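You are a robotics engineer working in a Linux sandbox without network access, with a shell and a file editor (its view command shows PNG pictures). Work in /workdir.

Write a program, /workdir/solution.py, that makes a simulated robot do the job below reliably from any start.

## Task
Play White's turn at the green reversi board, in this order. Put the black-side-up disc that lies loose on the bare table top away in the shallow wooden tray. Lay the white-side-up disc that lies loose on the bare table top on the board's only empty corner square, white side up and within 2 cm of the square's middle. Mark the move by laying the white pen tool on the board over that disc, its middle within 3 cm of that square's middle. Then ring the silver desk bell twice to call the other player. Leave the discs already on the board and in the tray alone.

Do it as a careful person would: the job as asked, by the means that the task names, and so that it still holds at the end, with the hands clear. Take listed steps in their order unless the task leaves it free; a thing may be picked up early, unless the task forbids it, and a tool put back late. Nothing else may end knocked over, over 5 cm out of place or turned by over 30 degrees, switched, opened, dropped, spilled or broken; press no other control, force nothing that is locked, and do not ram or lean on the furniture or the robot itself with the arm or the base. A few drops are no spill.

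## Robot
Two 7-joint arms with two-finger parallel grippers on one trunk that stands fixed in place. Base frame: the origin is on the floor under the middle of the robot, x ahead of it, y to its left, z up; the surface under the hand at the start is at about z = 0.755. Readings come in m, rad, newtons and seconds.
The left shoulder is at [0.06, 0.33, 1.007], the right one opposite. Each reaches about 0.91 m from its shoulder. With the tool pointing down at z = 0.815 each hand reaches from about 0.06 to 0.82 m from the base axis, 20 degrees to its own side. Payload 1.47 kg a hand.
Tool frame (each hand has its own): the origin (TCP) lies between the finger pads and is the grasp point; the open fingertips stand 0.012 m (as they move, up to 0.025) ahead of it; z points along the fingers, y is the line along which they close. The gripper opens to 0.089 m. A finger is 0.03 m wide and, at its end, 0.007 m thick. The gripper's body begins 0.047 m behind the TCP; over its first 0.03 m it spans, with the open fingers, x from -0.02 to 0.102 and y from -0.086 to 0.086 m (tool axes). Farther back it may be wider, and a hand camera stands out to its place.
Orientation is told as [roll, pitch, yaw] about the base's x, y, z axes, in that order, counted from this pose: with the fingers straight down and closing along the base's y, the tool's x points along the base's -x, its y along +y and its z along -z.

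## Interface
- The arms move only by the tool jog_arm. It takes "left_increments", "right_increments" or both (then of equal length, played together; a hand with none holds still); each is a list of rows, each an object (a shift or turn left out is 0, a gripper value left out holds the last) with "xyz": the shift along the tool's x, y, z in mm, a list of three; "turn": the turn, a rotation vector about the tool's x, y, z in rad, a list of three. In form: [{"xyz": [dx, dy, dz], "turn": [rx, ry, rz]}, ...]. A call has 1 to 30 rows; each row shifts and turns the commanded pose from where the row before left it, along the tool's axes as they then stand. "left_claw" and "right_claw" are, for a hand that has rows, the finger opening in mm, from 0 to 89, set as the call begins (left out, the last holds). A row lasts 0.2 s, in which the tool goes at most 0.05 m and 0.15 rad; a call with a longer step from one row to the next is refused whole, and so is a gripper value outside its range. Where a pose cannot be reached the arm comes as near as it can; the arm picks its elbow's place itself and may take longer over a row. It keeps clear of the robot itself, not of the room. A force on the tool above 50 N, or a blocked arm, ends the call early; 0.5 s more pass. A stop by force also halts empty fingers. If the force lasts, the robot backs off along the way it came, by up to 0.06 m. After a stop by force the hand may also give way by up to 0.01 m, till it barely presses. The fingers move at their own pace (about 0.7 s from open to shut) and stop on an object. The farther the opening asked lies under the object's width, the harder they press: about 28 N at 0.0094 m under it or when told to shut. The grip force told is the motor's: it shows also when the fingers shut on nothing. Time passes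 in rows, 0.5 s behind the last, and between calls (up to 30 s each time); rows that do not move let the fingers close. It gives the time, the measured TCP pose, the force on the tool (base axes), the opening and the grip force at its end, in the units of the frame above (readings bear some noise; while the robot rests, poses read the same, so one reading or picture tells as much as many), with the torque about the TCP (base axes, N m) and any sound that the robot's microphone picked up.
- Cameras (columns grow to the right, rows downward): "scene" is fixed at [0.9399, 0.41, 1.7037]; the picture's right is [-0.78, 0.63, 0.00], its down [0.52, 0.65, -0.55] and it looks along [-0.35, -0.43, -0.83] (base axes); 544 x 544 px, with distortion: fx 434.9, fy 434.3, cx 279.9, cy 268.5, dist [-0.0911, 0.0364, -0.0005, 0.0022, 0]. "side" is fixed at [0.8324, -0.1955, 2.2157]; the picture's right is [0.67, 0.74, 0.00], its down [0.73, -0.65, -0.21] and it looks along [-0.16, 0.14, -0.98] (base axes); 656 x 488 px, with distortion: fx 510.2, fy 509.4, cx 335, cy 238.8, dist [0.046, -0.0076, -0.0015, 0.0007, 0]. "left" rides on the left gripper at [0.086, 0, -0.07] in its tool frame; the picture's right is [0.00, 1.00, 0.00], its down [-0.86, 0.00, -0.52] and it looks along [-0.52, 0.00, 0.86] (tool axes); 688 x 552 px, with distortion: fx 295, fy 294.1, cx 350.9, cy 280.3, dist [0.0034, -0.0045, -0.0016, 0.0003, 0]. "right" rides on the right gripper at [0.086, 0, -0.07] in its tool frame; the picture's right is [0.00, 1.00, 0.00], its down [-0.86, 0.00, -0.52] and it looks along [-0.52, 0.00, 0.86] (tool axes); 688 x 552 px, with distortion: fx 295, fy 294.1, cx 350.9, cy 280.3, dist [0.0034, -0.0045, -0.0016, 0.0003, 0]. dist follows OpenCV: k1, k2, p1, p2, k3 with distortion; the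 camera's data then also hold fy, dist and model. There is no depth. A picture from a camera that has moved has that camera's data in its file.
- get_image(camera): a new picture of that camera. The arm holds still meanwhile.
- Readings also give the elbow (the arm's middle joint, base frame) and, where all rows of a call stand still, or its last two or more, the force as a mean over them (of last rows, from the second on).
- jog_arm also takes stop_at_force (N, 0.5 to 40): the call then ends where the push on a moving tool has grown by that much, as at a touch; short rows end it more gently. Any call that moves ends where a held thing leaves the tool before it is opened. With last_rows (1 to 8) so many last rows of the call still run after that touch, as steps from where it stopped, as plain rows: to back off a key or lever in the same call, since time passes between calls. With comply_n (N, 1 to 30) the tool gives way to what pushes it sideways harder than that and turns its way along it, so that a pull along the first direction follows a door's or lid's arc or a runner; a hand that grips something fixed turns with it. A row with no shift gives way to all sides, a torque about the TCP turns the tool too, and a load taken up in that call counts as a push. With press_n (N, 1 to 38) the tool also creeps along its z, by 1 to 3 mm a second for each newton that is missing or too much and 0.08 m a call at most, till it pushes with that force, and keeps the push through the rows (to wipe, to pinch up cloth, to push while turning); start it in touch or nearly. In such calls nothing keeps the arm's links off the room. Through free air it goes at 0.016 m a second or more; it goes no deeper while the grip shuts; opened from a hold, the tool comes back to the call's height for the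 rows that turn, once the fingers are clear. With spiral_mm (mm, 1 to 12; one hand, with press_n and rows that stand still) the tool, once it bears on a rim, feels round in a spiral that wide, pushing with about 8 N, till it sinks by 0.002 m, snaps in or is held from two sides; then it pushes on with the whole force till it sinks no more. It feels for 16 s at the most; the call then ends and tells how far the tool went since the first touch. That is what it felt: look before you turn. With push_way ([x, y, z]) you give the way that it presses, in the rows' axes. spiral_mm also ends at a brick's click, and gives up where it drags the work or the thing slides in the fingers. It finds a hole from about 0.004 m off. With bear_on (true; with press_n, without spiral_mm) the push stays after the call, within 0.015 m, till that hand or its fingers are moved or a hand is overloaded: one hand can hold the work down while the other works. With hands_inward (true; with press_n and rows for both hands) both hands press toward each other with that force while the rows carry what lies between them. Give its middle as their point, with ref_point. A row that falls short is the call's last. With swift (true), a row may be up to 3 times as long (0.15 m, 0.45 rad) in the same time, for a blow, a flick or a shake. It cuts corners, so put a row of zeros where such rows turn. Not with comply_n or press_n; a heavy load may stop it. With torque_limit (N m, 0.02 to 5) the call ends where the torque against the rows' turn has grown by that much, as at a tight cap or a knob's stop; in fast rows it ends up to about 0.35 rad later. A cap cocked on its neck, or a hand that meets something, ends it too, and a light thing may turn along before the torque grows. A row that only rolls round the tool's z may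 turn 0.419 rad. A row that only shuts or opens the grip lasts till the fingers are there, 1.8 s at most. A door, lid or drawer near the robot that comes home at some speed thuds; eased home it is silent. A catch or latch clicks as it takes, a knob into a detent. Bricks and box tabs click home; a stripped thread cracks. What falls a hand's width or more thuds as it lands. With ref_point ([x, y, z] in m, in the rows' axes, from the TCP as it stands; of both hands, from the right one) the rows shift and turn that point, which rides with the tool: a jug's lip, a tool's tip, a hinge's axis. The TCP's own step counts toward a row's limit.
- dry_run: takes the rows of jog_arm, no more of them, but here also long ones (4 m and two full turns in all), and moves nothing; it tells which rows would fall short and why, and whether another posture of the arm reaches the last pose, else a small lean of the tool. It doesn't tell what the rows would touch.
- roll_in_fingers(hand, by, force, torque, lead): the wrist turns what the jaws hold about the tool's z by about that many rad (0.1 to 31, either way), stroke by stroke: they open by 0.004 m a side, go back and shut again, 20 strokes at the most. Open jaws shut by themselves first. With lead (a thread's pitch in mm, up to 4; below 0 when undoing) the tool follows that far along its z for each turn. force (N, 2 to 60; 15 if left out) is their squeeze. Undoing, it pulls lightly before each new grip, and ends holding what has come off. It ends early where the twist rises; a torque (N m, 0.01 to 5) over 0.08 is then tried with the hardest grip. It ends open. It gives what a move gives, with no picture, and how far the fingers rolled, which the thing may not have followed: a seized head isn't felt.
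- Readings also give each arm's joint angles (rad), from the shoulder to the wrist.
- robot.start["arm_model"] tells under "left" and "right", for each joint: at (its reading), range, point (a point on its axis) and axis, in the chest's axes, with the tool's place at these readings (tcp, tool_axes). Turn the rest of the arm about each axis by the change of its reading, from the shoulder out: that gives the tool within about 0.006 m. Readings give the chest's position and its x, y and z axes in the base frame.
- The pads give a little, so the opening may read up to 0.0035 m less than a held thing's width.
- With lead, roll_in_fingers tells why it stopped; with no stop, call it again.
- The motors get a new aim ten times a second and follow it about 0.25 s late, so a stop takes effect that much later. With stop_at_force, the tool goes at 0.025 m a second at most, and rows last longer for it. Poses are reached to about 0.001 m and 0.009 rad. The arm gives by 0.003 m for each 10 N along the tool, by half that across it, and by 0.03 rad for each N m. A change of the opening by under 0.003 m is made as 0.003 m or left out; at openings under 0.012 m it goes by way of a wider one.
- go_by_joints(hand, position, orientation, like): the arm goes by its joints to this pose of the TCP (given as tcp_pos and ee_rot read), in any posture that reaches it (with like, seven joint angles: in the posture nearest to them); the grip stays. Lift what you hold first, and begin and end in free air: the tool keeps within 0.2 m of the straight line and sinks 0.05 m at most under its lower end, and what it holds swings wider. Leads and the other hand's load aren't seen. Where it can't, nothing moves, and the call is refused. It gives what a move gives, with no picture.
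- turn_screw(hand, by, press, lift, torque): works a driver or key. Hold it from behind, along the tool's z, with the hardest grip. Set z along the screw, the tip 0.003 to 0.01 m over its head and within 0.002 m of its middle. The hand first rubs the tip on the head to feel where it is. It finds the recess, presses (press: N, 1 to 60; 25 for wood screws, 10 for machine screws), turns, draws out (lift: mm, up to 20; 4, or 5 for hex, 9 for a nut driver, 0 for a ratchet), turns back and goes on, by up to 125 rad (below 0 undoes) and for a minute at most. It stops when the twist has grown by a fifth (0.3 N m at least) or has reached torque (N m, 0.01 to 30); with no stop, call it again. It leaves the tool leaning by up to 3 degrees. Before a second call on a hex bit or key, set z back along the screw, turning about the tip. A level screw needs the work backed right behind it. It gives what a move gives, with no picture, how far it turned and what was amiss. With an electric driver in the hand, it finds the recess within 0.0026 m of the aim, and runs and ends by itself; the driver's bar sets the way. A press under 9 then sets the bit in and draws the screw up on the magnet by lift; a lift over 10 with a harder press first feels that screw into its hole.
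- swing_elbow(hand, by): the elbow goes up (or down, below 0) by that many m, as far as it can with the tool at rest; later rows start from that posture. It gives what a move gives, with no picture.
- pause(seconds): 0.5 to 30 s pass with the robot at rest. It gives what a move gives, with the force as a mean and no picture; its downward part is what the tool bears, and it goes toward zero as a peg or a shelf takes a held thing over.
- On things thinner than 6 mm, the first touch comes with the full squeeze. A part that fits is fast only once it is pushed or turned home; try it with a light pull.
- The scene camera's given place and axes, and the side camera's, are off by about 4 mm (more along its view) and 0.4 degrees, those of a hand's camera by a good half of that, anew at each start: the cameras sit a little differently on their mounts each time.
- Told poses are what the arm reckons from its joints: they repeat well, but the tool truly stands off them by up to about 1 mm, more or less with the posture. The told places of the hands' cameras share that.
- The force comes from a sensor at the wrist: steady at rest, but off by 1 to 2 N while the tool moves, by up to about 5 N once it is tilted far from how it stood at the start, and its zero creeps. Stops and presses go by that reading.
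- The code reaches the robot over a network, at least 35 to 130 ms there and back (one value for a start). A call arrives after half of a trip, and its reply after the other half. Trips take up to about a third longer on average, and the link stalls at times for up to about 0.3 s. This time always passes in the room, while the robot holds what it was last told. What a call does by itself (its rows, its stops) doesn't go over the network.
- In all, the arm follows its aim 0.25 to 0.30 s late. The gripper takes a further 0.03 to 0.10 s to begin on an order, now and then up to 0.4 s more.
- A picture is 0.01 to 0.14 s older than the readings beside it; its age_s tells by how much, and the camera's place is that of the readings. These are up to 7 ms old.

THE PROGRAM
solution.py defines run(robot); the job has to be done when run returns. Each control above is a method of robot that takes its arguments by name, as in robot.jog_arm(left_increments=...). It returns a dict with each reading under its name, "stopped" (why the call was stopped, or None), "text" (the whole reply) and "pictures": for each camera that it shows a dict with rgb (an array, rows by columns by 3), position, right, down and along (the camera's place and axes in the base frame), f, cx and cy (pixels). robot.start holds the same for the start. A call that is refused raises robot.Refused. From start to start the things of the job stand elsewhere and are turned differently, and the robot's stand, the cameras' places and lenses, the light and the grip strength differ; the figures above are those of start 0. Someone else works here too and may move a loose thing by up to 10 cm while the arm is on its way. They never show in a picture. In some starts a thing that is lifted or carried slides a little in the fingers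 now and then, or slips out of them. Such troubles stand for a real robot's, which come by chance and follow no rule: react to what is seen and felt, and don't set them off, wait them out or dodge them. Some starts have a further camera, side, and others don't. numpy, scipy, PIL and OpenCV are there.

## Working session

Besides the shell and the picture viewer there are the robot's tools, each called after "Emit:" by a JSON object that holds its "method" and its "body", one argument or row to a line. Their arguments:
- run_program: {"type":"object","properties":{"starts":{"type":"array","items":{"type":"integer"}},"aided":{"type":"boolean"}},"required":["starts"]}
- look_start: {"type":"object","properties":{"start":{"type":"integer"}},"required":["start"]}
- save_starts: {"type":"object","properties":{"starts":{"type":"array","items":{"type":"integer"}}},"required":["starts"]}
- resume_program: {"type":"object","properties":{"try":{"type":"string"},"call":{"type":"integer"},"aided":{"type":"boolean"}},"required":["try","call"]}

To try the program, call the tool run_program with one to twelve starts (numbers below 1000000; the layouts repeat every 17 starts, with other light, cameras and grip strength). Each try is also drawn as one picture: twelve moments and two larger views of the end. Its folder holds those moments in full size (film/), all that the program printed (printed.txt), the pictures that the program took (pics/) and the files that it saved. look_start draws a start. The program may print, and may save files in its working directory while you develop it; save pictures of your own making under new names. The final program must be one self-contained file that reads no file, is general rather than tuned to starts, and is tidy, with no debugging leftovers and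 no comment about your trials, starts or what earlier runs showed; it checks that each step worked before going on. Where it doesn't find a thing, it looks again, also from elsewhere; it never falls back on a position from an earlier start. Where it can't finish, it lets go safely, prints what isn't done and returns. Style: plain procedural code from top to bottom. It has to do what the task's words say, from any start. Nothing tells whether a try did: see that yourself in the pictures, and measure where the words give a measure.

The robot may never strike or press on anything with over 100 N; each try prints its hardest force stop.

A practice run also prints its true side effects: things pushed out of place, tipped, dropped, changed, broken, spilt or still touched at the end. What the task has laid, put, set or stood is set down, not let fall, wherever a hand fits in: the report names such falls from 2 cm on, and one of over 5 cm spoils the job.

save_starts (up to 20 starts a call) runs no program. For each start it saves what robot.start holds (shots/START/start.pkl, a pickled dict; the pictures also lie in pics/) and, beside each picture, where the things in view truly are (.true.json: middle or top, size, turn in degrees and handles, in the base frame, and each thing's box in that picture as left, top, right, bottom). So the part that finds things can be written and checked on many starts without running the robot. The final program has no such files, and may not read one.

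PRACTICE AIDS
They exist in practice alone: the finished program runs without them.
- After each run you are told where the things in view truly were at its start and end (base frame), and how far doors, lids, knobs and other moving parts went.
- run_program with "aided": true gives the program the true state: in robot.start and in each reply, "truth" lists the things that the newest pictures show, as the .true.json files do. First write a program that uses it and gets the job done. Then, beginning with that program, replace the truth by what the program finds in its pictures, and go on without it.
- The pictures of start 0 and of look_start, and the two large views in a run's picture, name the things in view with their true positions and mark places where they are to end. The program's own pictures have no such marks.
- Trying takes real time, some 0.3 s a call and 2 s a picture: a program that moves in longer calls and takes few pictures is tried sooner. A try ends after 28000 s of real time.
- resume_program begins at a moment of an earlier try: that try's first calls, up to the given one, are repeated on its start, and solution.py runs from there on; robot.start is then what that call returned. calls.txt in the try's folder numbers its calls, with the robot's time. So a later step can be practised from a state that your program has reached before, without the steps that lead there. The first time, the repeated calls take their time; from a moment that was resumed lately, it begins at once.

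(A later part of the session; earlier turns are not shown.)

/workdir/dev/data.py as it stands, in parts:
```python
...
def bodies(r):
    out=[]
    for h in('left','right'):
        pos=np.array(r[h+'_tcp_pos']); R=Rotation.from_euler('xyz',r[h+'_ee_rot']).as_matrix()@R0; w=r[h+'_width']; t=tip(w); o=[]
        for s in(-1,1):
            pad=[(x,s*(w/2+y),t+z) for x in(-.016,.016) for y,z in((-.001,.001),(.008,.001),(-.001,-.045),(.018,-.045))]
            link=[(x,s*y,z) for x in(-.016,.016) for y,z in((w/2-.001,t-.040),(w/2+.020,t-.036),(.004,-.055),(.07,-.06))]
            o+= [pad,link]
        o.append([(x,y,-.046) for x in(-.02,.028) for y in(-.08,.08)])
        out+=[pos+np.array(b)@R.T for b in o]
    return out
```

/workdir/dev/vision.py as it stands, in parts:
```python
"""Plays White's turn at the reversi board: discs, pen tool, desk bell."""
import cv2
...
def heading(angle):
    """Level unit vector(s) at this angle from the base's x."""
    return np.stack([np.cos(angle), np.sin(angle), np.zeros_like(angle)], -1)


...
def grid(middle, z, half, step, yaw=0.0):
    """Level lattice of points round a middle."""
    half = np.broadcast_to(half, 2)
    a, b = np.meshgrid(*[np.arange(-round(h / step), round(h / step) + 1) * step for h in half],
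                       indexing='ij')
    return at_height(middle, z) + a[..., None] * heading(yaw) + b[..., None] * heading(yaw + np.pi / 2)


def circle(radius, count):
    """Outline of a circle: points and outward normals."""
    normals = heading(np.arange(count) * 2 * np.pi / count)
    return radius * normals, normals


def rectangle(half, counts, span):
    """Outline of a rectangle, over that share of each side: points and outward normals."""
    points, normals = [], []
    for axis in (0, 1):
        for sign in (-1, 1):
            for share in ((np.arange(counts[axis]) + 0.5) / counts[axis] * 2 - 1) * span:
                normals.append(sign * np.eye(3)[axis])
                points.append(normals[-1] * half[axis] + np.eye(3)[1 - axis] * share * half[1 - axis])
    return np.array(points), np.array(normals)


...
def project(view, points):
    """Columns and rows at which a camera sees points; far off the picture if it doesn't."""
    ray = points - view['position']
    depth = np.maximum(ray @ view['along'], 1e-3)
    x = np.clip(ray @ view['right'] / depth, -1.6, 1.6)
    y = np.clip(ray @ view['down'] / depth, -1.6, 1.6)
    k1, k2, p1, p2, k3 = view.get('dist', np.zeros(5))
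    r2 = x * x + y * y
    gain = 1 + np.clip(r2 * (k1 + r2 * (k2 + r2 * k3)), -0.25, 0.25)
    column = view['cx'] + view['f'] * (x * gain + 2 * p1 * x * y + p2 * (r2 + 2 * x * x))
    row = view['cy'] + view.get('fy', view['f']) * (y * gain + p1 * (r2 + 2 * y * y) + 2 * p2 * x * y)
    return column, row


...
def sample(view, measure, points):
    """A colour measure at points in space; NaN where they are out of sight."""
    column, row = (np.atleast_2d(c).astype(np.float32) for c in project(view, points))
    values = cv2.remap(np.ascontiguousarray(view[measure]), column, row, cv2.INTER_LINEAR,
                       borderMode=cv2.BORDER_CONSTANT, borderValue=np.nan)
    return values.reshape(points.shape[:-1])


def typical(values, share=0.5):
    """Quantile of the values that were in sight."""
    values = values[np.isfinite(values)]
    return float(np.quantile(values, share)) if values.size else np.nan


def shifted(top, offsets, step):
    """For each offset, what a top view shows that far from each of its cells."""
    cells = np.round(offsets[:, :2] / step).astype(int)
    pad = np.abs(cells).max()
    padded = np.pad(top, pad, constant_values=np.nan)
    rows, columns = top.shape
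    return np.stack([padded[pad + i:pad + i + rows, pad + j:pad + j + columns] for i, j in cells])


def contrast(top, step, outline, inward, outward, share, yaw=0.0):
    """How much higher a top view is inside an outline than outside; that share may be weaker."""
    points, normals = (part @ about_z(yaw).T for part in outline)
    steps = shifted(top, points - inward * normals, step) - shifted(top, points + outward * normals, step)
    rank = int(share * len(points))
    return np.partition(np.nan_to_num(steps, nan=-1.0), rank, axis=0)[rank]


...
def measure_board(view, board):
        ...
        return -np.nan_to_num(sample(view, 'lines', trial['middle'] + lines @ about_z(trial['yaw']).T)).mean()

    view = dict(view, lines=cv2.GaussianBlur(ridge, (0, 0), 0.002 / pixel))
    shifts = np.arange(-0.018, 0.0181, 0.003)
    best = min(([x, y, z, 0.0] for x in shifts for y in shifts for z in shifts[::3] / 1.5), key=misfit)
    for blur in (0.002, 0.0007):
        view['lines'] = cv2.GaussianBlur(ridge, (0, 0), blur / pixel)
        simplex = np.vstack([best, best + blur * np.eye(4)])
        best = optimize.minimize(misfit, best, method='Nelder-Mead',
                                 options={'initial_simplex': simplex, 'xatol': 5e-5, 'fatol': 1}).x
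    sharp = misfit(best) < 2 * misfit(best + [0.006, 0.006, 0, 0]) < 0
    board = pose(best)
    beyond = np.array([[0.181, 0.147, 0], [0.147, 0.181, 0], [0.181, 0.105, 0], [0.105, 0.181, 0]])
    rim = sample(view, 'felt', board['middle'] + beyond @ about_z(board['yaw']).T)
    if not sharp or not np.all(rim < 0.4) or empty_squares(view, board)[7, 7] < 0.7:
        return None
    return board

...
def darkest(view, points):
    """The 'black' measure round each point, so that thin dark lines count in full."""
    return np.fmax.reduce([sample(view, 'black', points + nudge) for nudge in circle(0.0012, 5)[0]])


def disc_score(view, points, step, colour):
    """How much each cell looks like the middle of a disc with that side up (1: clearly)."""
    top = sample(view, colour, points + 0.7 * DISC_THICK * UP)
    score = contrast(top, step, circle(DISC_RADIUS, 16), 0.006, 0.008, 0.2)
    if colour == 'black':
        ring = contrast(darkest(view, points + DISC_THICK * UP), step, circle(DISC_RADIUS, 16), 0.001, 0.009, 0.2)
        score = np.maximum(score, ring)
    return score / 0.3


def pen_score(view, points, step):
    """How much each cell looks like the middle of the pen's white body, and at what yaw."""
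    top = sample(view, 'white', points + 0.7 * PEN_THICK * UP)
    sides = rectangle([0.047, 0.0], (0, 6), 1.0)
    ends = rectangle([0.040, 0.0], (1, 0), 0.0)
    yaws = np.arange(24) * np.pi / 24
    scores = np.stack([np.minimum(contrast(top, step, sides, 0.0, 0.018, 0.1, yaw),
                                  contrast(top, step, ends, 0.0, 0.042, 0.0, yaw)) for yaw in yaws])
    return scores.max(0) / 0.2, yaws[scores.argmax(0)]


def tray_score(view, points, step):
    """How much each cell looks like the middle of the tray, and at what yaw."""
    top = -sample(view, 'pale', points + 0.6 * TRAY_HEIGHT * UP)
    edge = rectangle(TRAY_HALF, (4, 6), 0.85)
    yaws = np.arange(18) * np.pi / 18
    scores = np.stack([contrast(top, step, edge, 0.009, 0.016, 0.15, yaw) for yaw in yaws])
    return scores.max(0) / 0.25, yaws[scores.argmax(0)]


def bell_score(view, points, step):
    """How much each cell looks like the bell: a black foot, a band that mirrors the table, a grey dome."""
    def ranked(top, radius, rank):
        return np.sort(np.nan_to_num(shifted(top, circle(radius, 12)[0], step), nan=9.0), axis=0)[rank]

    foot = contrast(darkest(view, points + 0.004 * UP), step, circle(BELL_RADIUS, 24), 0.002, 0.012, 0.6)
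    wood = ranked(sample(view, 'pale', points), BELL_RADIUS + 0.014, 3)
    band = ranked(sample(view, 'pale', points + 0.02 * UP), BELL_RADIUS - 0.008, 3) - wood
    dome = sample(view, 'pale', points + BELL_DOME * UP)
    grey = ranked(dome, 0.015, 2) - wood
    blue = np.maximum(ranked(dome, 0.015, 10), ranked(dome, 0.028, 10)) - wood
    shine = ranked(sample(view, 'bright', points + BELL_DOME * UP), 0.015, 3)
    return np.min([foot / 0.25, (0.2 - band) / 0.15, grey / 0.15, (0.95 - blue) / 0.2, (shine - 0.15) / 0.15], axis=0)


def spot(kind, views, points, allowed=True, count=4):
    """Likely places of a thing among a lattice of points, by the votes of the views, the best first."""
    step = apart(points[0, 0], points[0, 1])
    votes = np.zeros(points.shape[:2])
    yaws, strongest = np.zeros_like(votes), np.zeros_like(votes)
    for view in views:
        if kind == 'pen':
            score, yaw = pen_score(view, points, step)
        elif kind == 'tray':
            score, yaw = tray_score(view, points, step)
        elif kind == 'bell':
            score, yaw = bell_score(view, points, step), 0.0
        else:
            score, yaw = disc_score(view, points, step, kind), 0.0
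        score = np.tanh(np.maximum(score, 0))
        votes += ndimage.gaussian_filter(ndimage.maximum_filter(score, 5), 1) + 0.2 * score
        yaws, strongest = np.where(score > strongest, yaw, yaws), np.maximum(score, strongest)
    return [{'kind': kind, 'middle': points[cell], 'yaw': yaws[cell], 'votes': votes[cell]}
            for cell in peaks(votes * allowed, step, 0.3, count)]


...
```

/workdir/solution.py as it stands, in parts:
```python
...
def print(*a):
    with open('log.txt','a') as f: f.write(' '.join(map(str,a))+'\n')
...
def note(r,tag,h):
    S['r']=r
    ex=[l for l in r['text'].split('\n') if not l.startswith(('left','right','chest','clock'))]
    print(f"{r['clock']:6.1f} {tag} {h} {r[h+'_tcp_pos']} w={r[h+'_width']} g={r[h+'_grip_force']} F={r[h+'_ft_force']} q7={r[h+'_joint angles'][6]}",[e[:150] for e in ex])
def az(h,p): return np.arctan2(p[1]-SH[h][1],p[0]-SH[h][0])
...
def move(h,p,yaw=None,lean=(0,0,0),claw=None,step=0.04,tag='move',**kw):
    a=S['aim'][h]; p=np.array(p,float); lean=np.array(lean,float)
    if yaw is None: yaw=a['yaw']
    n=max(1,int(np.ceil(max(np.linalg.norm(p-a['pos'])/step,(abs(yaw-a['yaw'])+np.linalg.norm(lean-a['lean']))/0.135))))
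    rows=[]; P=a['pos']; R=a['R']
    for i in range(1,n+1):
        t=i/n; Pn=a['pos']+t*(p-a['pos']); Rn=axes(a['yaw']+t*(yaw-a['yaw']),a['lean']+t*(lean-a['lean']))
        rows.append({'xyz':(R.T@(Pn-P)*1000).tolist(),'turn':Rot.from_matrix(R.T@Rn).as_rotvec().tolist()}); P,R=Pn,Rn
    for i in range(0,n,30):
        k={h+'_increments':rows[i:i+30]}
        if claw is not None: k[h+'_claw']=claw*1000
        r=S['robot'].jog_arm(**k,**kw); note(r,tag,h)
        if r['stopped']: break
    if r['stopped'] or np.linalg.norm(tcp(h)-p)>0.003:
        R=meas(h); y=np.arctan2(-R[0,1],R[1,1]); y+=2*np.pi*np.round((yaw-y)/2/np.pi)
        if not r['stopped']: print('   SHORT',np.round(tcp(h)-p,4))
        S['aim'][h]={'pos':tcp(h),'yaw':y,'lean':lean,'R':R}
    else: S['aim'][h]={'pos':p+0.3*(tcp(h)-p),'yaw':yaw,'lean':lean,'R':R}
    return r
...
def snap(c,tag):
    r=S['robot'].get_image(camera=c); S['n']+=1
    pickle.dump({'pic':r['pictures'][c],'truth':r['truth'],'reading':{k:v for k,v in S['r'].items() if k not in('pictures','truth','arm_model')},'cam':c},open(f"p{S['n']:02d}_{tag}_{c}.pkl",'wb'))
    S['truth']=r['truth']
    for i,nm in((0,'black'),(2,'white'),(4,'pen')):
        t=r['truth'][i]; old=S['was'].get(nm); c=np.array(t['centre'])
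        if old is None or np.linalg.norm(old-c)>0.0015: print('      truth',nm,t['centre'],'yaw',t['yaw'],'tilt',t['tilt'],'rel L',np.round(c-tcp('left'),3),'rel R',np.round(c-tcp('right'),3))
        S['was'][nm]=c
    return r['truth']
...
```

View /workdir/v.png

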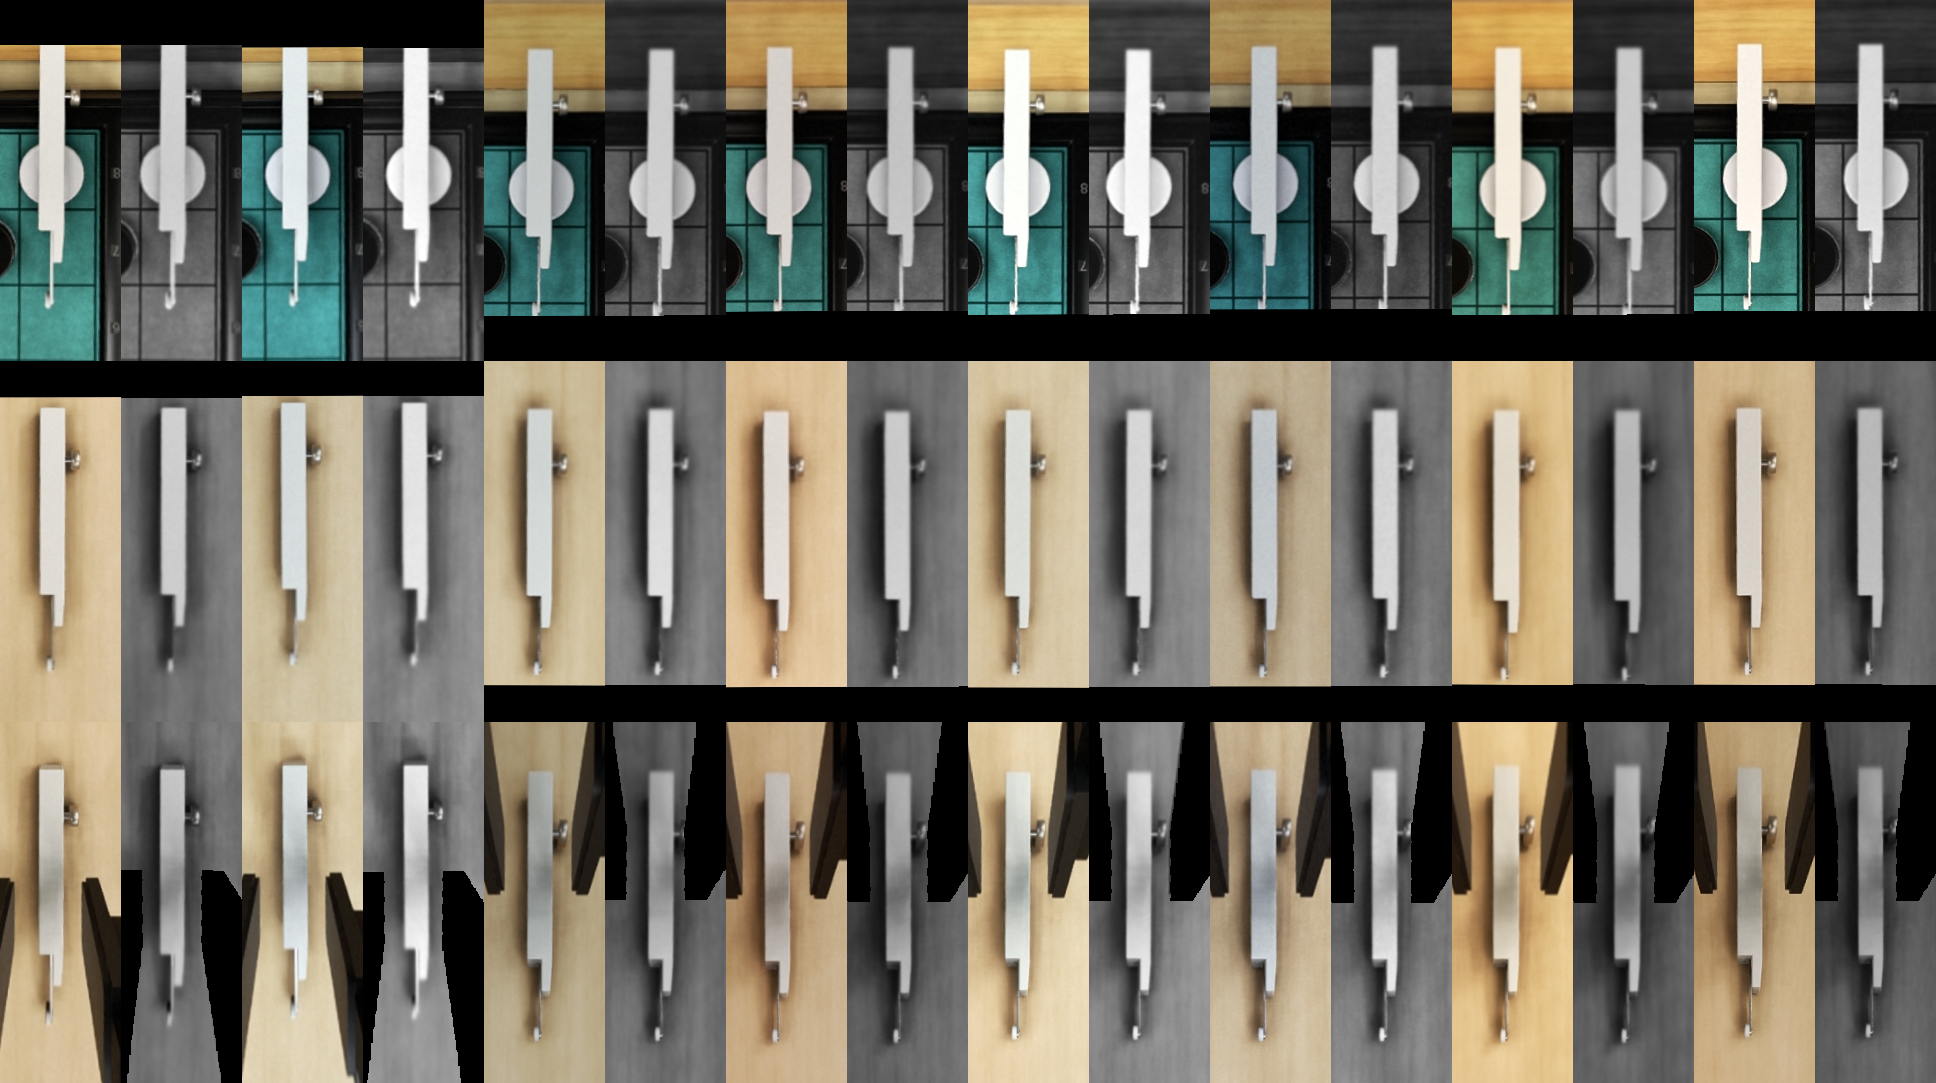

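```bash
cd /workdir; cat > dev/main.py <<'E'
"""Plays White's turn at the reversi board: black disc, white disc, pen tool, desk bell.

Things are spotted in top views made from the cameras' pictures, measured from straight
above with a hand's camera, and picked up and set down by touch. A thing is a dict with its
kind, its middle (on the surface that it lies on) and its yaw. A pose is the TCP's place
followed by roll, pitch and yaw. Lengths are in metres, angles in radians.
"""
import cv2
import numpy as np
from scipy import ndimage, optimize
from scipy.spatial.transform import Rotation

# The things.
DISC_RADIUS, DISC_THICK = 0.017, 0.0064
SQUARE, FELT_HALF, WELL_HALF, BOARD_HALF, STAND_HALF = 0.042, 0.171, 0.173, 0.196, 0.264
STAND_HEIGHT, FELT_HEIGHT, RIM_HEIGHT = 0.031, 0.0535, 0.0595
TRAY_HALF, TRAY_RIM_HALF, TRAY_FLOOR_HALF = (0.080, 0.0475), (0.076, 0.0445), (0.073, 0.043)
TRAY_HEIGHT, TRAY_FLOOR = 0.018, 0.005
PEN_BODY_HALF, PEN_WIDTH, PEN_THICK = 0.047, 0.0125, 0.0114
PEN_BALANCE, PEN_MIDDLE = 0.009, 0.0205  # from the middle of the white body toward the tip
BELL_RADIUS, BELL_DOME, BELL_HEIGHT = 0.0425, 0.045, 0.063
WIDTHS = {'black': 2 * DISC_RADIUS, 'white': 2 * DISC_RADIUS, 'pen': PEN_WIDTH}
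NAMES = {'black': 'black disc', 'white': 'white disc', 'pen': 'pen tool', 'tray': 'tray',
         'bell': 'bell', 'board': "board's empty corner"}

# The robot.
SIDES = {'left': 1, 'right': -1}
SHOULDERS = {hand: np.array([0.06, 0.33 * side, 1.007]) for hand, side in SIDES.items()}
PARKING = {hand: np.array([0.38, 0.34 * side, 0.98]) for hand, side in SIDES.items()}
TOOL_DOWN = np.diag([-1.0, 1.0, -1.0])
FINGER_HALF_WIDTH, FINGER_THICK, WIDE_OPEN, CAMERA_BEHIND = 0.015, 0.007, 0.089, 0.086
REACH, WRIST_RANGE = 0.68, 2.6
START_SURFACE = 0.755

# The way of working.
LOOK_HEIGHT, LOOK_AHEAD = 0.22, 0.06
GRASP_GAP, CARRY_GAP, TOUCH_FORCE = 0.008, 0.016, 3
WORKSPACE_MIDDLE, WORKSPACE_HALF = np.array([0.57, 0.0]), np.array([0.45, 0.66])
VANTAGE_POINTS = [(0.40, 0.0), (0.62, -0.2), (0.62, 0.2), (0.35, 0.3), (0.35, -0.3)]
TRIES = 8

UP = np.array([0.0, 0.0, 1.0])


# ---------------------------------------------------------------- geometry

def heading(angle):
    """Level unit vector(s) at this angle from the base's x."""
    return np.stack([np.cos(angle), np.sin(angle), np.zeros_like(angle)], -1)


def about_z(angle):
    return Rotation.from_euler('z', angle).as_matrix()


def wrapped(angle):
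    return (angle + np.pi) % (2 * np.pi) - np.pi


def at_height(point, z):
    return np.array([point[0], point[1], z])


def apart(a, b):
    """Distance between points, seen from above."""
    return np.hypot(a[..., 0] - b[..., 0], a[..., 1] - b[..., 1])


def local(thing, points):
    """Points in the axes of a thing."""
    return (points - thing['middle']) @ about_z(thing['yaw'])


def placed(thing, points):
    """Points that are given in the axes of a thing, in the base frame."""
    return thing['middle'] + np.asarray(points) @ about_z(thing['yaw']).T


def within(thing, half, points):
    """Which points lie in a rectangle round a thing's middle."""
    return np.all(np.abs(local(thing, points)[..., :2]) < half, axis=-1)


def grid(middle, z, half, step, yaw=0.0):
    """Level lattice of points round a middle."""
    counts = np.round(np.broadcast_to(half, 2) / step)
    a, b = np.meshgrid(*[np.arange(-count, count + 1) * step for count in counts], indexing='ij')
    return at_height(middle, z) + a[..., None] * heading(yaw) + b[..., None] * heading(yaw + np.pi / 2)


def circle(radius, count):
    """Outline of a circle: points and outward normals."""
    normals = heading(np.arange(count) * 2 * np.pi / count)
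    return radius * normals, normals


def rectangle(half, counts, span):
    """Outline of a rectangle, over that share of each side: points and outward normals."""
    points, normals = [], []
    for axis in (0, 1):
        for sign in (-1, 1):
            for share in ((np.arange(counts[axis]) + 0.5) / counts[axis] * 2 - 1) * span:
                normals.append(sign * np.eye(3)[axis])
                points.append(normals[-1] * half[axis] + np.eye(3)[1 - axis] * share * half[1 - axis])
    return np.array(points), np.array(normals)


# ---------------------------------------------------------------- pictures

def project(view, points):
    """Columns and rows at which a camera sees points; far off the picture if it doesn't."""
    ray = points - view['position']
    depth = np.maximum(ray @ view['along'], 1e-3)
    x = np.clip(ray @ view['right'] / depth, -1.6, 1.6)
    y = np.clip(ray @ view['down'] / depth, -1.6, 1.6)
    k1, k2, p1, p2, k3 = view.get('dist', np.zeros(5))
    r2 = x * x + y * y
    gain = 1 + np.clip(r2 * (k1 + r2 * (k2 + r2 * k3)), -0.25, 0.25)
    column = view['cx'] + view['f'] * (x * gain + 2 * p1 * x * y + p2 * (r2 + 2 * x * x))
    row = view['cy'] + view.get('fy', view['f']) * (y * gain + p1 * (r2 + 2 * y * y) + 2 * p2 * x * y)
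    return column, row


def make_view(picture, hidden):
    """A picture with the colour measures that the finders use; the `hidden` bodies are blanked."""
    view = dict(picture)
    for key in ('position', 'right', 'down', 'along'):
        view[key] = np.array(picture[key], float)
    rgb = cv2.GaussianBlur(np.asarray(picture['rgb'], np.float32), (0, 0), 0.7)
    blank = np.zeros(rgb.shape[:2], np.uint8)
    for corners in hidden:
        if np.any((corners - view['position']) @ view['along'] > 0):
            pixels = np.stack(project(view, corners), -1).round().astype(np.int32)
            cv2.fillConvexPoly(blank, cv2.convexHull(pixels), 1)
    rgb[blank > 0] = np.nan
    red, green, blue = np.moveaxis(rgb + 12, -1, 0) / 267
    view['pale'] = np.log(blue / red)
    view['orange'] = -view['pale']
    view['felt'] = np.log(green / red * np.minimum(green / blue, 1))
    view['white'] = np.minimum(blue, 1.2 * red) ** 2 / red
    view['black'] = 1 - red
    view['bright'] = green
    return view


def sample(view, measure, points):
    """A colour measure at points in space; NaN where they are out of sight."""
    column, row = (np.atleast_2d(c).astype(np.float32) for c in project(view, points))
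    values = cv2.remap(np.ascontiguousarray(view[measure]), column, row, cv2.INTER_LINEAR,
                       borderMode=cv2.BORDER_CONSTANT, borderValue=np.nan)
    return values.reshape(points.shape[:-1])


def darkest(view, points):
    """The 'black' measure round each point, so that thin dark lines count in full."""
    return np.fmax.reduce([sample(view, 'black', points + nudge) for nudge in circle(0.0012, 5)[0]])


def typical(values, share=0.5):
    """Quantile of the values that were in sight."""
    values = values[np.isfinite(values)]
    return float(np.quantile(values, share)) if values.size else np.nan


def shifted(top, offsets, step):
    """For each offset, what a top view shows that far from each of its cells."""
    cells = np.round(offsets[:, :2] / step).astype(int)
    pad = np.abs(cells).max()
    padded = np.pad(top, pad, constant_values=np.nan)
    rows, columns = top.shape
    return np.stack([padded[pad + i:pad + i + rows, pad + j:pad + j + columns] for i, j in cells])


def contrast(top, step, outline, inward, outward, share, yaw=0.0):
    """How much higher a top view is inside an outline than outside; that share may be weaker."""
    points, normals = (part @ about_z(yaw).T for part in outline)
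    steps = shifted(top, points - inward * normals, step) - shifted(top, points + outward * normals, step)
    rank = int(share * len(points))
    return np.partition(np.nan_to_num(steps, nan=-1.0), rank, axis=0)[rank]


def fit_outline(view, measure, outline, heights, thing, reach, free_height=True):
    """Slides an upright thing's outline onto the edges at which a colour measure falls outward.

    `heights` are those of the outline on the near and on the far side. Gives the thing anew,
    with the share of the outline that lies on a clear edge as its support.
    """
    middle, yaw = thing['middle'].copy(), thing['yaw']
    pixel = np.linalg.norm(middle - view['position']) / view['f']
    for reach in np.maximum(reach * np.array([1, 0.7, 0.45, 0.3, 0.2]), 3 * pixel):
        arms, normals = (part @ about_z(yaw).T for part in outline)
        points = middle + arms
        outward = ((points - view['position']) * normals).sum(1)
        points[:, 2] += np.where(outward < 0, *heights)
        steps = np.arange(-reach - 3 * pixel, reach + 3 * pixel, pixel / 4)
        profiles = sample(view, measure, points[:, None] + steps[:, None] * normals[:, None])
        falls = np.nan_to_num(-4 * ndimage.gaussian_filter1d(profiles, 2.5, axis=1, order=1))
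        falls[:, np.abs(steps) > reach] = 0
        gaps, strength = steps[falls.argmax(1)], falls.max(1)
        clear = strength > max(0.25 * np.quantile(strength, 0.6), 0.008)
        depth = view['position'][2] - middle[2]
        rates = np.column_stack([normals[:, :2], np.cross(arms, normals)[:, 2] / 0.1,
                                 outward / depth * free_height])
        weights = clear.astype(float)
        for spread in np.geomspace(reach, max(reach / 6, 0.5 * pixel), 6):
            change = np.linalg.solve(rates.T @ (weights[:, None] * rates) + 1e-3 * np.eye(4),
                                     rates.T @ (weights * gaps))
            misses = gaps - rates @ change
            weights = clear / (1 + (misses / spread) ** 2) ** 2
        if abs(change[3]) > 0.3 * depth:
            return dict(thing, support=0.0)
        middle += change[[0, 1, 3]]
        yaw += change[2] / 0.1
    return dict(thing, middle=middle, yaw=yaw, support=np.mean(clear & (np.abs(misses) < 1.3 * pixel)))


# ---------------------------------------------------------------- the board

def square_middles(board):
    """The middles of the 8 by 8 squares; the board's x and y lead to the empty corner, the last."""
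    return grid(board['middle'], board['middle'][2], 3.5 * SQUARE, SQUARE / 2, board['yaw'])[::2, ::2]


def empty_squares(view, board):
    """For each square, whether its middle shows green."""
    spots = np.vstack([circle(0.005, 4)[0], circle(0.010, 8)[0]]) + DISC_THICK / 2 * UP
    felt = sample(view, 'felt', square_middles(board).reshape(-1, 1, 3) + spots)
    return (felt > 0.4).mean(1).reshape(8, 8) > 0.6


def felt_rectangle(view, z):
    """The largest green field as a view shows it on the level z: middle, yaw and side lengths."""
    step = 0.003
    points = grid(WORKSPACE_MIDDLE + [0.15, 0], z, WORKSPACE_HALF + [0.15, 0.1], step)
    green, bright = sample(view, 'felt', points) > 0.4, sample(view, 'bright', points)
    green = ndimage.binary_opening(green & (bright > 0.7 * typical(bright[green], 0.6)), np.ones((2, 2)))
    labels, count = ndimage.label(ndimage.maximum_filter(green, 11))
    if not count:
        return None
    largest = 1 + np.argmax(ndimage.sum(green, labels, np.arange(1, count + 1)))
    middle, sides, degrees = cv2.minAreaRect(points[green & (labels == largest)][:, :2].astype(np.float32))
    return at_height(middle, z), np.radians(degrees), np.array(sides) + step


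def spot_board(view):
    """The board, if a view shows its whole width in a dark rim, with one empty corner."""
    z = START_SURFACE
    for _ in range(3):
        found = felt_rectangle(view, z)
        if found is None or not 0.24 < found[2].mean() < 0.46:
            return None
        middle, yaw, sides = found
        middle = view['position'] + (middle - view['position']) * 2 * FELT_HALF / sides.mean()
        z = middle[2]
    board = {'kind': 'board', 'middle': middle, 'yaw': yaw}
    rim = placed(board, rectangle([(WELL_HALF + BOARD_HALF) / 2] * 2, (12, 12), 0.9)[0])
    corners = empty_squares(view, board)[[7, 0, 0, 7], [7, 7, 0, 0]]
    if np.ptp(sides) > 0.02 or not typical(sample(view, 'bright', rim), 0.7) < 0.35 or corners.sum() != 1:
        return None
    board['yaw'] += np.argmax(corners) * np.pi / 2
    return board


def measure_board(view, board):
    """The board anew, from the lines round its empty corner in a close view, or None."""
    pixel = (view['position'][2] - board['middle'][2]) / view['f']
    ridge = cv2.morphologyEx(np.nan_to_num(view['bright']), cv2.MORPH_BLACKHAT, np.ones((5, 5)))
    ridge *= ndimage.binary_erosion(view['felt'] > 0.4, iterations=2)
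    across, along = np.meshgrid(np.arange(-1, 4) * SQUARE, np.arange(-SQUARE, 4 * SQUARE, 0.003))
    lines = np.column_stack([across.ravel(), along.ravel(), np.zeros(along.size)])
    lines = np.vstack([lines, lines[:, [1, 0, 2]]])
    pivot = np.array([2.5 * SQUARE, 2.5 * SQUARE, 0])
    start = placed(board, pivot)
    ray = (view['position'] - start) / (view['position'][2] - start[2])

    def changed(change):
        yaw = board['yaw'] + change[3] / 0.1
        middle = start + [change[0], change[1], 0] + change[2] * 2 * ray - about_z(yaw) @ pivot
        return dict(board, middle=middle, yaw=yaw)

    def misfit(change):
        return -np.nan_to_num(sample(view, 'lines', placed(changed(change), lines))).mean()

    view = dict(view, lines=cv2.GaussianBlur(ridge, (0, 0), 0.002 / pixel))
    shifts = np.arange(-0.018, 0.0181, 0.003)
    best = min((np.array([x, y, z, 0.0]) for x in shifts for y in shifts for z in shifts[::2] * 0.8), key=misfit)
    for blur in (0.002, 0.0007):
        view['lines'] = cv2.GaussianBlur(ridge, (0, 0), blur / pixel)
        options = {'initial_simplex': np.vstack([best, best + blur * np.eye(4)]), 'xatol': 5e-5, 'fatol': 1}
        best = optimize.minimize(misfit, best, method='Nelder-Mead', options=options).x
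    board = changed(best)
    edge, normals = rectangle([FELT_HALF] * 2, (16, 16), 1.0)
    near = edge[:, :2].min(1) > 2 * SQUARE
    inside, outside = (sample(view, 'felt', placed(board, (edge + gap * normals)[near])) for gap in (-0.008, 0.012))
    sharp = misfit(best) < 2 * misfit(best + [0.006, 0.006, 0, 0])
    return board if sharp and typical(inside, 0.6) > 0.4 > typical(outside, 0.8) else None


# ---------------------------------------------------------------- spotting the other things

def disc_score(view, points, step, colour):
    """How much each cell looks like the middle of a disc with that side up (1: clearly)."""
    edge, points = circle(DISC_RADIUS, 16), points + 0.8 * DISC_THICK * UP
    score = contrast(sample(view, colour, points), step, edge, 0.006, 0.008, 0.2)
    if colour == 'black':  # its face may mirror a lamp, its edge stays dark
        score = np.maximum(score, contrast(darkest(view, points), step, edge, 0.001, 0.009, 0.2))
    return score / 0.3


def pen_score(view, points, step):
    """How much each cell looks like the middle of the pen's white body, and at what yaw."""
    top = sample(view, 'white', points + 0.7 * PEN_THICK * UP)
    sides, ends = rectangle([PEN_BODY_HALF, 0.0], (0, 6), 1.0), rectangle([0.04, 0.0], (1, 0), 0.0)
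    yaws = np.arange(24) * np.pi / 24
    scores = np.stack([np.minimum(contrast(top, step, sides, 0.0, 0.019, 0.1, yaw),
                                  contrast(top, step, ends, 0.0, 0.042, 0.0, yaw)) for yaw in yaws])
    return scores.max(0) / 0.2, yaws[scores.argmax(0)]


def tray_score(view, points, step):
    """How much each cell looks like the middle of the tray, and at what yaw."""
    top = sample(view, 'orange', points + 0.6 * TRAY_HEIGHT * UP)
    edge, yaws = rectangle(TRAY_HALF, (4, 6), 0.85), np.arange(18) * np.pi / 18
    scores = np.stack([contrast(top, step, edge, 0.009, 0.016, 0.15, yaw) for yaw in yaws])
    return scores.max(0) / 0.25, yaws[scores.argmax(0)]


def bell_score(view, points, step):
    """How much each cell looks like the bell: a black foot, a band that mirrors the table, a grey dome."""
    def ranked(measure, height, radius):
        ring = shifted(sample(view, measure, points + height * UP), circle(radius, 12)[0], step)
        return np.sort(np.nan_to_num(ring, nan=9.0), axis=0)

    foot = contrast(darkest(view, points + 0.004 * UP), step, circle(BELL_RADIUS, 24), 0.002, 0.012, 0.6)
    wood = ranked('pale', 0.0, BELL_RADIUS + 0.014)[3]
    band = ranked('pale', 0.02, BELL_RADIUS - 0.008)[3] - wood
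    dome = ranked('pale', BELL_DOME, 0.015) - wood
    blue = np.maximum(dome[10], ranked('pale', BELL_DOME, 0.028)[10] - wood)
    shine = ranked('bright', BELL_DOME, 0.015)[3]
    return np.min([foot / 0.25, (0.2 - band) / 0.15, dome[2] / 0.15, (0.95 - blue) / 0.2, shine / 0.15 - 1], axis=0)


def spot(kind, views, points, allowed):
    """Likely places of a thing among a lattice of points, by the votes of the views, the best first."""
    step = apart(points[0, 0], points[0, 1])
    votes, yaws, strongest = np.zeros((3, *points.shape[:2]))
    for view in views:
        if kind == 'pen':
            score, yaw = pen_score(view, points, step)
        elif kind == 'tray':
            score, yaw = tray_score(view, points, step)
        elif kind == 'bell':
            score, yaw = bell_score(view, points, step), 0.0
        else:
            score, yaw = disc_score(view, points, step, kind), 0.0
        score = np.tanh(np.maximum(score, 0))
        votes += ndimage.gaussian_filter(ndimage.maximum_filter(score, 5), 1) + 0.2 * score
        yaws, strongest = np.where(score > strongest, yaw, yaws), np.maximum(score, strongest)
    peaks = (votes == ndimage.maximum_filter(votes, 9)) & (votes > 0.25) & allowed
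    return [{'kind': kind, 'middle': points[peaks][i], 'yaw': yaws[peaks][i]} for i in np.argsort(-votes[peaks])]


# ---------------------------------------------------------------- measuring them from close by

def measure_disc(view, rough):
    """The disc from its outline, or None if no disc with that side up is there."""
    disc = fit_outline(view, rough['kind'], circle(DISC_RADIUS, 48), (DISC_THICK / 2, DISC_THICK), rough, 0.008)
    top = disc['middle'] + DISC_THICK * UP
    dark_edge = typical(darkest(view, top + circle(DISC_RADIUS - 0.0015, 24)[0]), 0.4) > 0.65
    white_face = typical(sample(view, 'white', top + circle(0.012, 24)[0]), 0.2) > 0.4
    right_side_up = dark_edge if rough['kind'] == 'black' else white_face
    return disc if disc['support'] > 0.55 and right_side_up else None


def measure_pen(view, rough):
    """The pen from the sides and ends of its white body, or None; its x leads to the tip."""
    pen = dict(rough)
    for reach in (0.009, 0.003):
        sides = rectangle([0.9 * PEN_BODY_HALF, PEN_WIDTH / 2], (0, 24), 1.0)
        pen = fit_outline(view, 'white', sides, (0.0, PEN_THICK), pen, reach, free_height=False)
        strip = sample(view, 'white', grid(pen['middle'], pen['middle'][2] + PEN_THICK, (0.1, 0.004), 0.001, pen['yaw']))
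        full, partly = (ndimage.uniform_filter1d(np.nan_to_num(profile), 9) for profile in (strip.min(1), strip.max(1)))
        cells, half = np.arange(60, 141), round(1000 * PEN_BODY_HALF)
        steps = [full[cells + sign * (half - 4)] - full[cells + sign * (half + 4)] for sign in (-1, 1)]
        best = np.argmax(sum(steps) + np.minimum(*steps))
        pen['middle'] = placed(pen, [(cells[best] - 100) / 1000, 0, 0])
    if pen['support'] < 0.5 or np.minimum(*steps)[best] < 0.05:
        return None
    if partly[cells[best] - half - 8] > partly[cells[best] + half + 8]:
        pen['yaw'] += np.pi
    return pen


def measure_tray(view, rough):
    """The tray from the inner edge of its rim, or None."""
    tray = fit_outline(view, 'orange', rectangle(TRAY_RIM_HALF, (12, 20), 0.75), (TRAY_HEIGHT,) * 2, rough, 0.012)
    return tray if tray['support'] > 0.6 else None


def measure_bell(view, rough):
    """The bell from the outline of its foot, or None."""
    bell = fit_outline(view, 'black', circle(BELL_RADIUS, 64), (0.0, 0.004), rough, 0.009)
    return bell if bell['support'] > 0.55 else None


MEASURES = {'black': measure_disc, 'white': measure_disc, 'pen': measure_pen,
            'tray': measure_tray, 'bell': measure_bell}


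# ---------------------------------------------------------------- what is known of the table

def board_discs(job):
    return square_middles(job['board'])[~job['board']['empty']]


def near_any(middles, radius, points):
    """Which points lie within a radius of any of these middles."""
    near = np.zeros(points.shape[:-1], bool)
    for middle in middles:
        near |= apart(points, middle) < radius
    return near


def ground(job, points):
    """Height of the table, the stand, the board and its discs, the tray or the bell under each point."""
    height = np.zeros(points.shape[:-1])
    if 'bell' in job:
        height[apart(points, job['bell']['middle']) < BELL_RADIUS] = BELL_HEIGHT
    if 'tray' in job:
        height[within(job['tray'], TRAY_HALF, points)] = TRAY_HEIGHT
        height[within(job['tray'], TRAY_FLOOR_HALF, points)] = TRAY_FLOOR
    for half, level in ((STAND_HALF, STAND_HEIGHT), (BOARD_HALF, RIM_HEIGHT), (WELL_HALF, FELT_HEIGHT)):
        height[within(job['board'], half, points)] = level
    return job['table'] + height + DISC_THICK * near_any(board_discs(job), DISC_RADIUS, points)


def level_of(job, thing):
    """Height of the surface that a thing lies or stands on."""
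    return float(ground(job, thing['middle'][None])[0]) if thing['kind'] in WIDTHS else job['table']


def search_area(job, kind, middle, half):
    """A lattice on the surfaces round a middle, and where on it the thing may be."""
    points = grid(middle, job['table'], half, 0.003)
    heights = ground(job, points)
    if kind not in WIDTHS:
        return points, ~within(job['board'], STAND_HALF, points)
    points[..., 2] = heights
    if kind not in job['handled']:
        return points, heights == job['table']
    others = [] if kind == 'pen' else [*board_discs(job), *job['tray']['discs']]
    return points, ~near_any(others, 0.012, points)


def observe(job, view, rough):
    """The thing that a close view shows at or near a rough place, or None."""
    kind = rough['kind']
    likely = spot(kind, [view], *search_area(job, kind, rough['middle'], 0.2))[:4]
    for candidate in sorted(likely, key=lambda thing: apart(thing['middle'], rough['middle'])):
        thing = MEASURES[kind](view, candidate)
        if thing is not None and abs(thing['middle'][2] - level_of(job, thing)) < 0.025:
            ray = thing['middle'] - view['position']
            middle = view['position'] + ray * (level_of(job, thing) - view['position'][2]) / ray[2]
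            return dict(thing, middle=middle, view=view)
    return None


def room_map(job, view, middle, level, own=None):
    """A function that gives the least distance of an outline from what stands up from a level.

    What stands up is the known furniture, and whatever doesn't look like the wood round it,
    save for the thing `own`.
    """
    step, half = 0.001, 0.11
    points = grid(middle, level + 0.8 * DISC_THICK, half, step)
    heights, pale = ground(job, points), sample(view, 'pale', points)
    wood = (np.abs(heights - level) < 0.003) & ~within(job['board'], BOARD_HALF, points)
    strange = wood & ((pale > typical(pale[wood], 0.4) + 0.22) | (sample(view, 'black', points) > 0.75))
    if own is not None and own['kind'] == 'pen':
        strange &= ~within(own, (0.1, PEN_WIDTH / 2 + 0.003), points)
    elif own is not None:
        strange &= apart(points, own['middle']) > DISC_RADIUS + 0.003
    blocked = np.pad((ndimage.binary_opening(strange) | (heights > level + 0.003))[1:-1, 1:-1], 1, constant_values=True)
    room = step * (ndimage.distance_transform_edt(~blocked) - ndimage.distance_transform_edt(blocked))

    def least_room(outlines):
        cells = np.moveaxis(outlines[..., :2] - points[0, 0, :2], -1, 0) / step
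        return ndimage.map_coordinates(room, cells, order=1, mode='nearest').min(-1)

    return least_room


def finger_prints(opening):
    """The outer faces of both fingers, seen from above, in the hand's level axes."""
    return rectangle([FINGER_HALF_WIDTH * 7 / 6, opening / 2 + FINGER_THICK], (0, 7), 1.0)[0]


# ---------------------------------------------------------------- moving

def fingertip(opening):
    """How far the fingertips stand ahead of the TCP."""
    return np.interp(opening, [0.0, 0.03, 0.045, 0.055, 0.07, 0.089], [0.025, 0.025, 0.0238, 0.0222, 0.0187, 0.0124])


def tool_axes(pose):
    return Rotation.from_euler('xyz', pose[3:]).as_matrix() @ TOOL_DOWN


def measured_pose(job, hand):
    return np.concatenate([job['now'][hand + '_tcp_pos'], job['now'][hand + '_ee_rot']])


def gripper_bodies(job):
    """Corners of the convex parts of both grippers."""
    bodies = []
    for hand in SIDES:
        pose, inner = measured_pose(job, hand), job['now'][hand + '_width'] / 2 - 0.001
        tip = fingertip(2 * inner)
        finger = [(inner, tip + 0.001), (inner + 0.009, tip + 0.001), (inner, tip - 0.045), (inner + 0.019, tip - 0.045)]
        link = [(inner, tip - 0.04), (inner + 0.021, tip - 0.036), (0.004, -0.055), (0.07, -0.06)]
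        parts = [[(x, sign * y, z) for x in (-0.016, 0.016) for y, z in part] for part in (finger, link) for sign in (-1, 1)]
        parts.append([(x, y, -0.046) for x in (-0.02, 0.028) for y in (-0.08, 0.08)])
        bodies += [pose[:3] + np.array(part) @ tool_axes(pose).T for part in parts]
    return bodies


def follow(job, hand, waypoints, step=0.04, opening=None, **limits):
    """Leads a hand along straight lines through poses; True if it got to the last."""
    path = [job['aim'][hand]]
    for waypoint in waypoints:
        way = waypoint - path[-1]
        count = np.ceil(max(np.linalg.norm(way[:3]) / step, np.abs(way[3:]).sum() / 0.135, 1))
        path += list(np.linspace(path[-1], waypoint, int(count) + 1)[1:])
    if opening is not None:
        limits[hand + '_claw'] = 1000 * opening
    for first in range(1, len(path), 30):
        rows, pose = [], job['aim'][hand]
        for goal in path[first:first + 30]:
            axes = tool_axes(pose)
            rows.append({'xyz': (1000 * axes.T @ (goal - pose)[:3]).tolist(),
                         'turn': Rotation.from_matrix(axes.T @ tool_axes(goal)).as_rotvec().tolist()})
            pose = goal
        job['now'] = job['robot'].jog_arm(**{hand + '_increments': rows}, **limits)
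        job['clicks'] += str(job['now'].get('heard')).count('click')
        miss = wrapped(measured_pose(job, hand) - pose)
        arrived = not job['now']['stopped'] and np.linalg.norm(miss[:3]) < 0.003 and np.abs(miss[3:]).max() < 0.03
        job['aim'][hand] = pose + (0.3 if arrived else 1.0) * miss
        if not arrived:
            return False
    return True


def move(job, hand, position, yaw=None, pitch=0.0, **options):
    yaw = job['aim'][hand][5] if yaw is None else yaw
    return follow(job, hand, [np.array([*position, 0.0, pitch, yaw])], **options)


def grip(job, hand, opening):
    job['now'] = job['robot'].jog_arm(**{hand + '_increments': [{}], hand + '_claw': 1000 * opening})


def holds(job, hand, kind):
    return abs(job['now'][hand + '_width'] - WIDTHS[kind]) < 0.004 and job['now'][hand + '_grip_force'] > 3


def bearing(hand, position):
    """Direction of a place from a shoulder."""
    return np.arctan2(position[1] - SHOULDERS[hand][1], position[0] - SHOULDERS[hand][0])


def nearer_hand(position):
    return min(SIDES, key=lambda hand: apart(position, SHOULDERS[hand]))


def wrist_angle(job, hand, position, yaw):
    """About where the arm's last joint would stand with the hand at this place and yaw."""
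    aim = job['aim'][hand]
    swing = bearing(hand, position) - bearing(hand, aim)
    return job['now'][hand + '_joint angles'][6] + SIDES[hand] * (yaw - aim[5] - swing)


def unwound(job, hand, position, yaw):
    """This yaw, give or take whole turns, such that the last joint is nearest to its middle."""
    angle = wrist_angle(job, hand, position, yaw)
    return yaw + SIDES[hand] * (wrapped(angle) - angle)


def strain(job, hand, position, yaw):
    """How far beyond its safe range the last joint would stand."""
    return max(abs(wrapped(wrist_angle(job, hand, position, yaw))) - WRIST_RANGE, 0.0)


def easy_yaw(job, hand, position):
    """The yaw nearest to the present one that leaves the last joint room at this place."""
    yaw = job['aim'][hand][5]
    angle = wrist_angle(job, hand, position, yaw)
    return yaw + SIDES[hand] * (np.clip(angle, 0.3 - WRIST_RANGE, WRIST_RANGE - 0.3) - angle)


def travel(job, hand, position, yaw=None):
    """Goes straight up to where nothing is in the way, then over to a place, opening the hand."""
    aim, clear = job['aim'][hand], min(position[2], job['table'] + LOOK_HEIGHT)
    if aim[2] < clear - 0.02:
        move(job, hand, at_height(aim, clear), pitch=aim[4])
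    yaw = easy_yaw(job, hand, position) if yaw is None else unwound(job, hand, position, yaw)
    move(job, hand, position, yaw, opening=WIDE_OPEN)


def park(job, hand):
    if np.linalg.norm(job['aim'][hand][:3] - PARKING[hand]) > 0.01:
        travel(job, hand, PARKING[hand])


# ---------------------------------------------------------------- looking

def take_view(job, camera):
    return make_view(job['robot'].get_image(camera=camera)['pictures'][camera], gripper_bodies(job))


def look_down(job, hand, point, yaw=None):
    """A view of a point from nearly straight above, with the other hand out of the way."""
    park(job, 'left' if hand == 'right' else 'right')
    if yaw is None:
        far = apart(point, SHOULDERS[hand]) > REACH - 0.03
        yaw = bearing(hand, point) + np.pi if far else easy_yaw(job, hand, point)
    position = at_height(point, job['table'] + LOOK_HEIGHT) + (CAMERA_BEHIND - LOOK_AHEAD) * heading(yaw)
    position -= max(apart(position, SHOULDERS[hand]) - REACH, 0) * heading(bearing(hand, position))
    travel(job, hand, position, yaw)
    return take_view(job, hand)


def wide_views(job):
    """Yields the views of all cameras with the hands parked, then views from further places."""
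    for hand in SIDES:
        park(job, hand)
    yield [take_view(job, camera) for camera in job['robot'].start['pictures']]
    for point in np.array(VANTAGE_POINTS):
        hand = nearer_hand(point)
        park(job, 'left' if hand == 'right' else 'right')
        views = []
        for turn in (-2.0, 0.0, 2.0):
            position = at_height(point, job['table'] + LOOK_HEIGHT + 0.08)
            travel(job, hand, position, bearing(hand, point) + np.pi + turn)
            views.append(take_view(job, hand))
        yield views


def inspect(job, hand, rough, yaw=None):
    """Looks down at a thing, following it, till it is seen twice at one place; None if it isn't."""
    for _ in range(TRIES):
        thing = observe(job, look_down(job, hand or nearer_hand(rough['middle']), rough['middle'], yaw), rough)
        if thing is None or 'view' in rough and apart(thing['middle'], rough['middle']) < 0.002:
            return thing
        rough = thing
    return None


def find(job, kind, hand=None, near=None):
    """Finds and measures a thing: near a place if one is given, else or then all over the table."""
    thing = None if near is None else inspect(job, hand, {'kind': kind, 'middle': near})
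    if thing is not None:
        return thing
    for views in wide_views(job):
        points, allowed = search_area(job, kind, WORKSPACE_MIDDLE, WORKSPACE_HALF)
        allowed &= near_any([SHOULDERS[hand]] if hand else SHOULDERS.values(), REACH + 0.14, points)
        for rough in spot(kind, views, points, allowed)[:3]:
            thing = inspect(job, hand, rough)
            if thing is not None:
                return thing
    raise RuntimeError(f'the {NAMES[kind]} was not found')


def find_board(job):
    """Finds the board, measures it at its empty corner and notes which squares are empty."""
    for views in wide_views(job):
        spotted = [(view, spot_board(view)) for view in views]
        spotted = [(view, board) for view, board in spotted if board is not None]
        for _, rough in spotted:
            job['table'] = rough['middle'][2] - FELT_HEIGHT
            corner = square_middles(rough)[6, 6]
            close = look_down(job, nearer_hand(corner), corner)
            board = measure_board(close, rough)
            if board is not None and empty_squares(close, board)[7, 7]:
                empty = np.any([empty_squares(*pair) for pair in [*spotted, (close, board)]], axis=0)
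                job['board'], job['table'] = dict(board, empty=empty), board['middle'][2] - FELT_HEIGHT
                return
    raise RuntimeError(f"the {NAMES['board']} was not found")


# ---------------------------------------------------------------- picking up, carrying, setting down

def grip_point(thing):
    return placed(thing, [PEN_BALANCE if thing['kind'] == 'pen' else 0.0, 0, 0])


def plan_grasp(job, hand, thing, failed):
    """The hand's yaw, and its shift off the thing's grip point, that leave the fingers most room."""
    least_room = room_map(job, thing['view'], thing['middle'], thing['middle'][2], thing)
    prints = finger_prints(WIDTHS[thing['kind']] + 2 * GRASP_GAP)
    prints = np.vstack([prints, prints * [1, 0.8, 1]])
    point, now = grip_point(thing), job['aim'][hand][5]
    yaws = thing['yaw'] + np.array([0, np.pi]) if thing['kind'] == 'pen' else now + np.arange(36) * np.pi / 18

    def merit(grasp):
        yaw, shift = grasp
        room = least_room(placed({'middle': point, 'yaw': yaw}, prints + [shift, 0, 0]))
        repeats = sum(abs(wrapped(2 * (yaw - old))) < 0.8 for old in failed)
        return (min(room, 0.012) - 0.3 * abs(shift) - 0.004 * repeats - 0.2 * strain(job, hand, point, yaw)
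                - 0.0003 * abs(unwound(job, hand, point, yaw) - now))

    return max(((yaw, shift) for yaw in yaws for shift in (0.0, -0.007, 0.007)), key=merit)


def still_there(job, hand, thing):
    """Whether the lowered hand's camera shows the thing where it was measured."""
    view = take_view(job, hand)
    if thing['kind'] == 'pen':
        fits = [measure_pen(view, thing)]
    else:
        fits = [fit_outline(view, measure, circle(DISC_RADIUS, 48), (low, DISC_THICK), thing, 0.008)
                for measure, low in ((thing['kind'], DISC_THICK / 2), ('pale', 0.0))]
    return any(fit is not None and fit['support'] > 0.45 and apart(fit['middle'], thing['middle']) < 0.008
               for fit in fits)


def feel_down(job, hand, position, level):
    """Lowers the fingertips to a little under a level till they, or what they hold, touch."""
    tip = fingertip(job['now'][hand + '_width'])
    move(job, hand, at_height(position, level + tip - 0.012), step=0.003, stop_at_force=TOUCH_FORCE)
    return job['now'][hand + '_tcp_pos'][2] - tip


def pick_up(job, hand, thing, yaw, shift, wary):
    """Grasps a thing by its sides and lifts it a little; True if it is held.

    If wary, it gives up where the pictures on the way down don't show the thing in its place.
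    """
    kind, level = thing['kind'], thing['middle'][2]
    position = grip_point(thing) + shift * heading(yaw)
    over = at_height(position, level + 0.055)
    if not move(job, hand, over, unwound(job, hand, over, yaw), opening=WIDTHS[kind] + 2 * GRASP_GAP):
        return False
    if wary and not still_there(job, hand, thing):
        return False
    touched = feel_down(job, hand, position, level)
    if wary and not still_there(job, hand, thing) or touched > level + 0.012:
        return False
    if level == job['table']:
        job['table'] = level = touched
    height = max(touched, level - 0.002) + fingertip(WIDTHS[kind]) + 0.001
    move(job, hand, at_height(position, height))
    grip(job, hand, 0.0)
    if holds(job, hand, kind):
        move(job, hand, at_height(position, height + 0.012))
    if holds(job, hand, kind):
        return True
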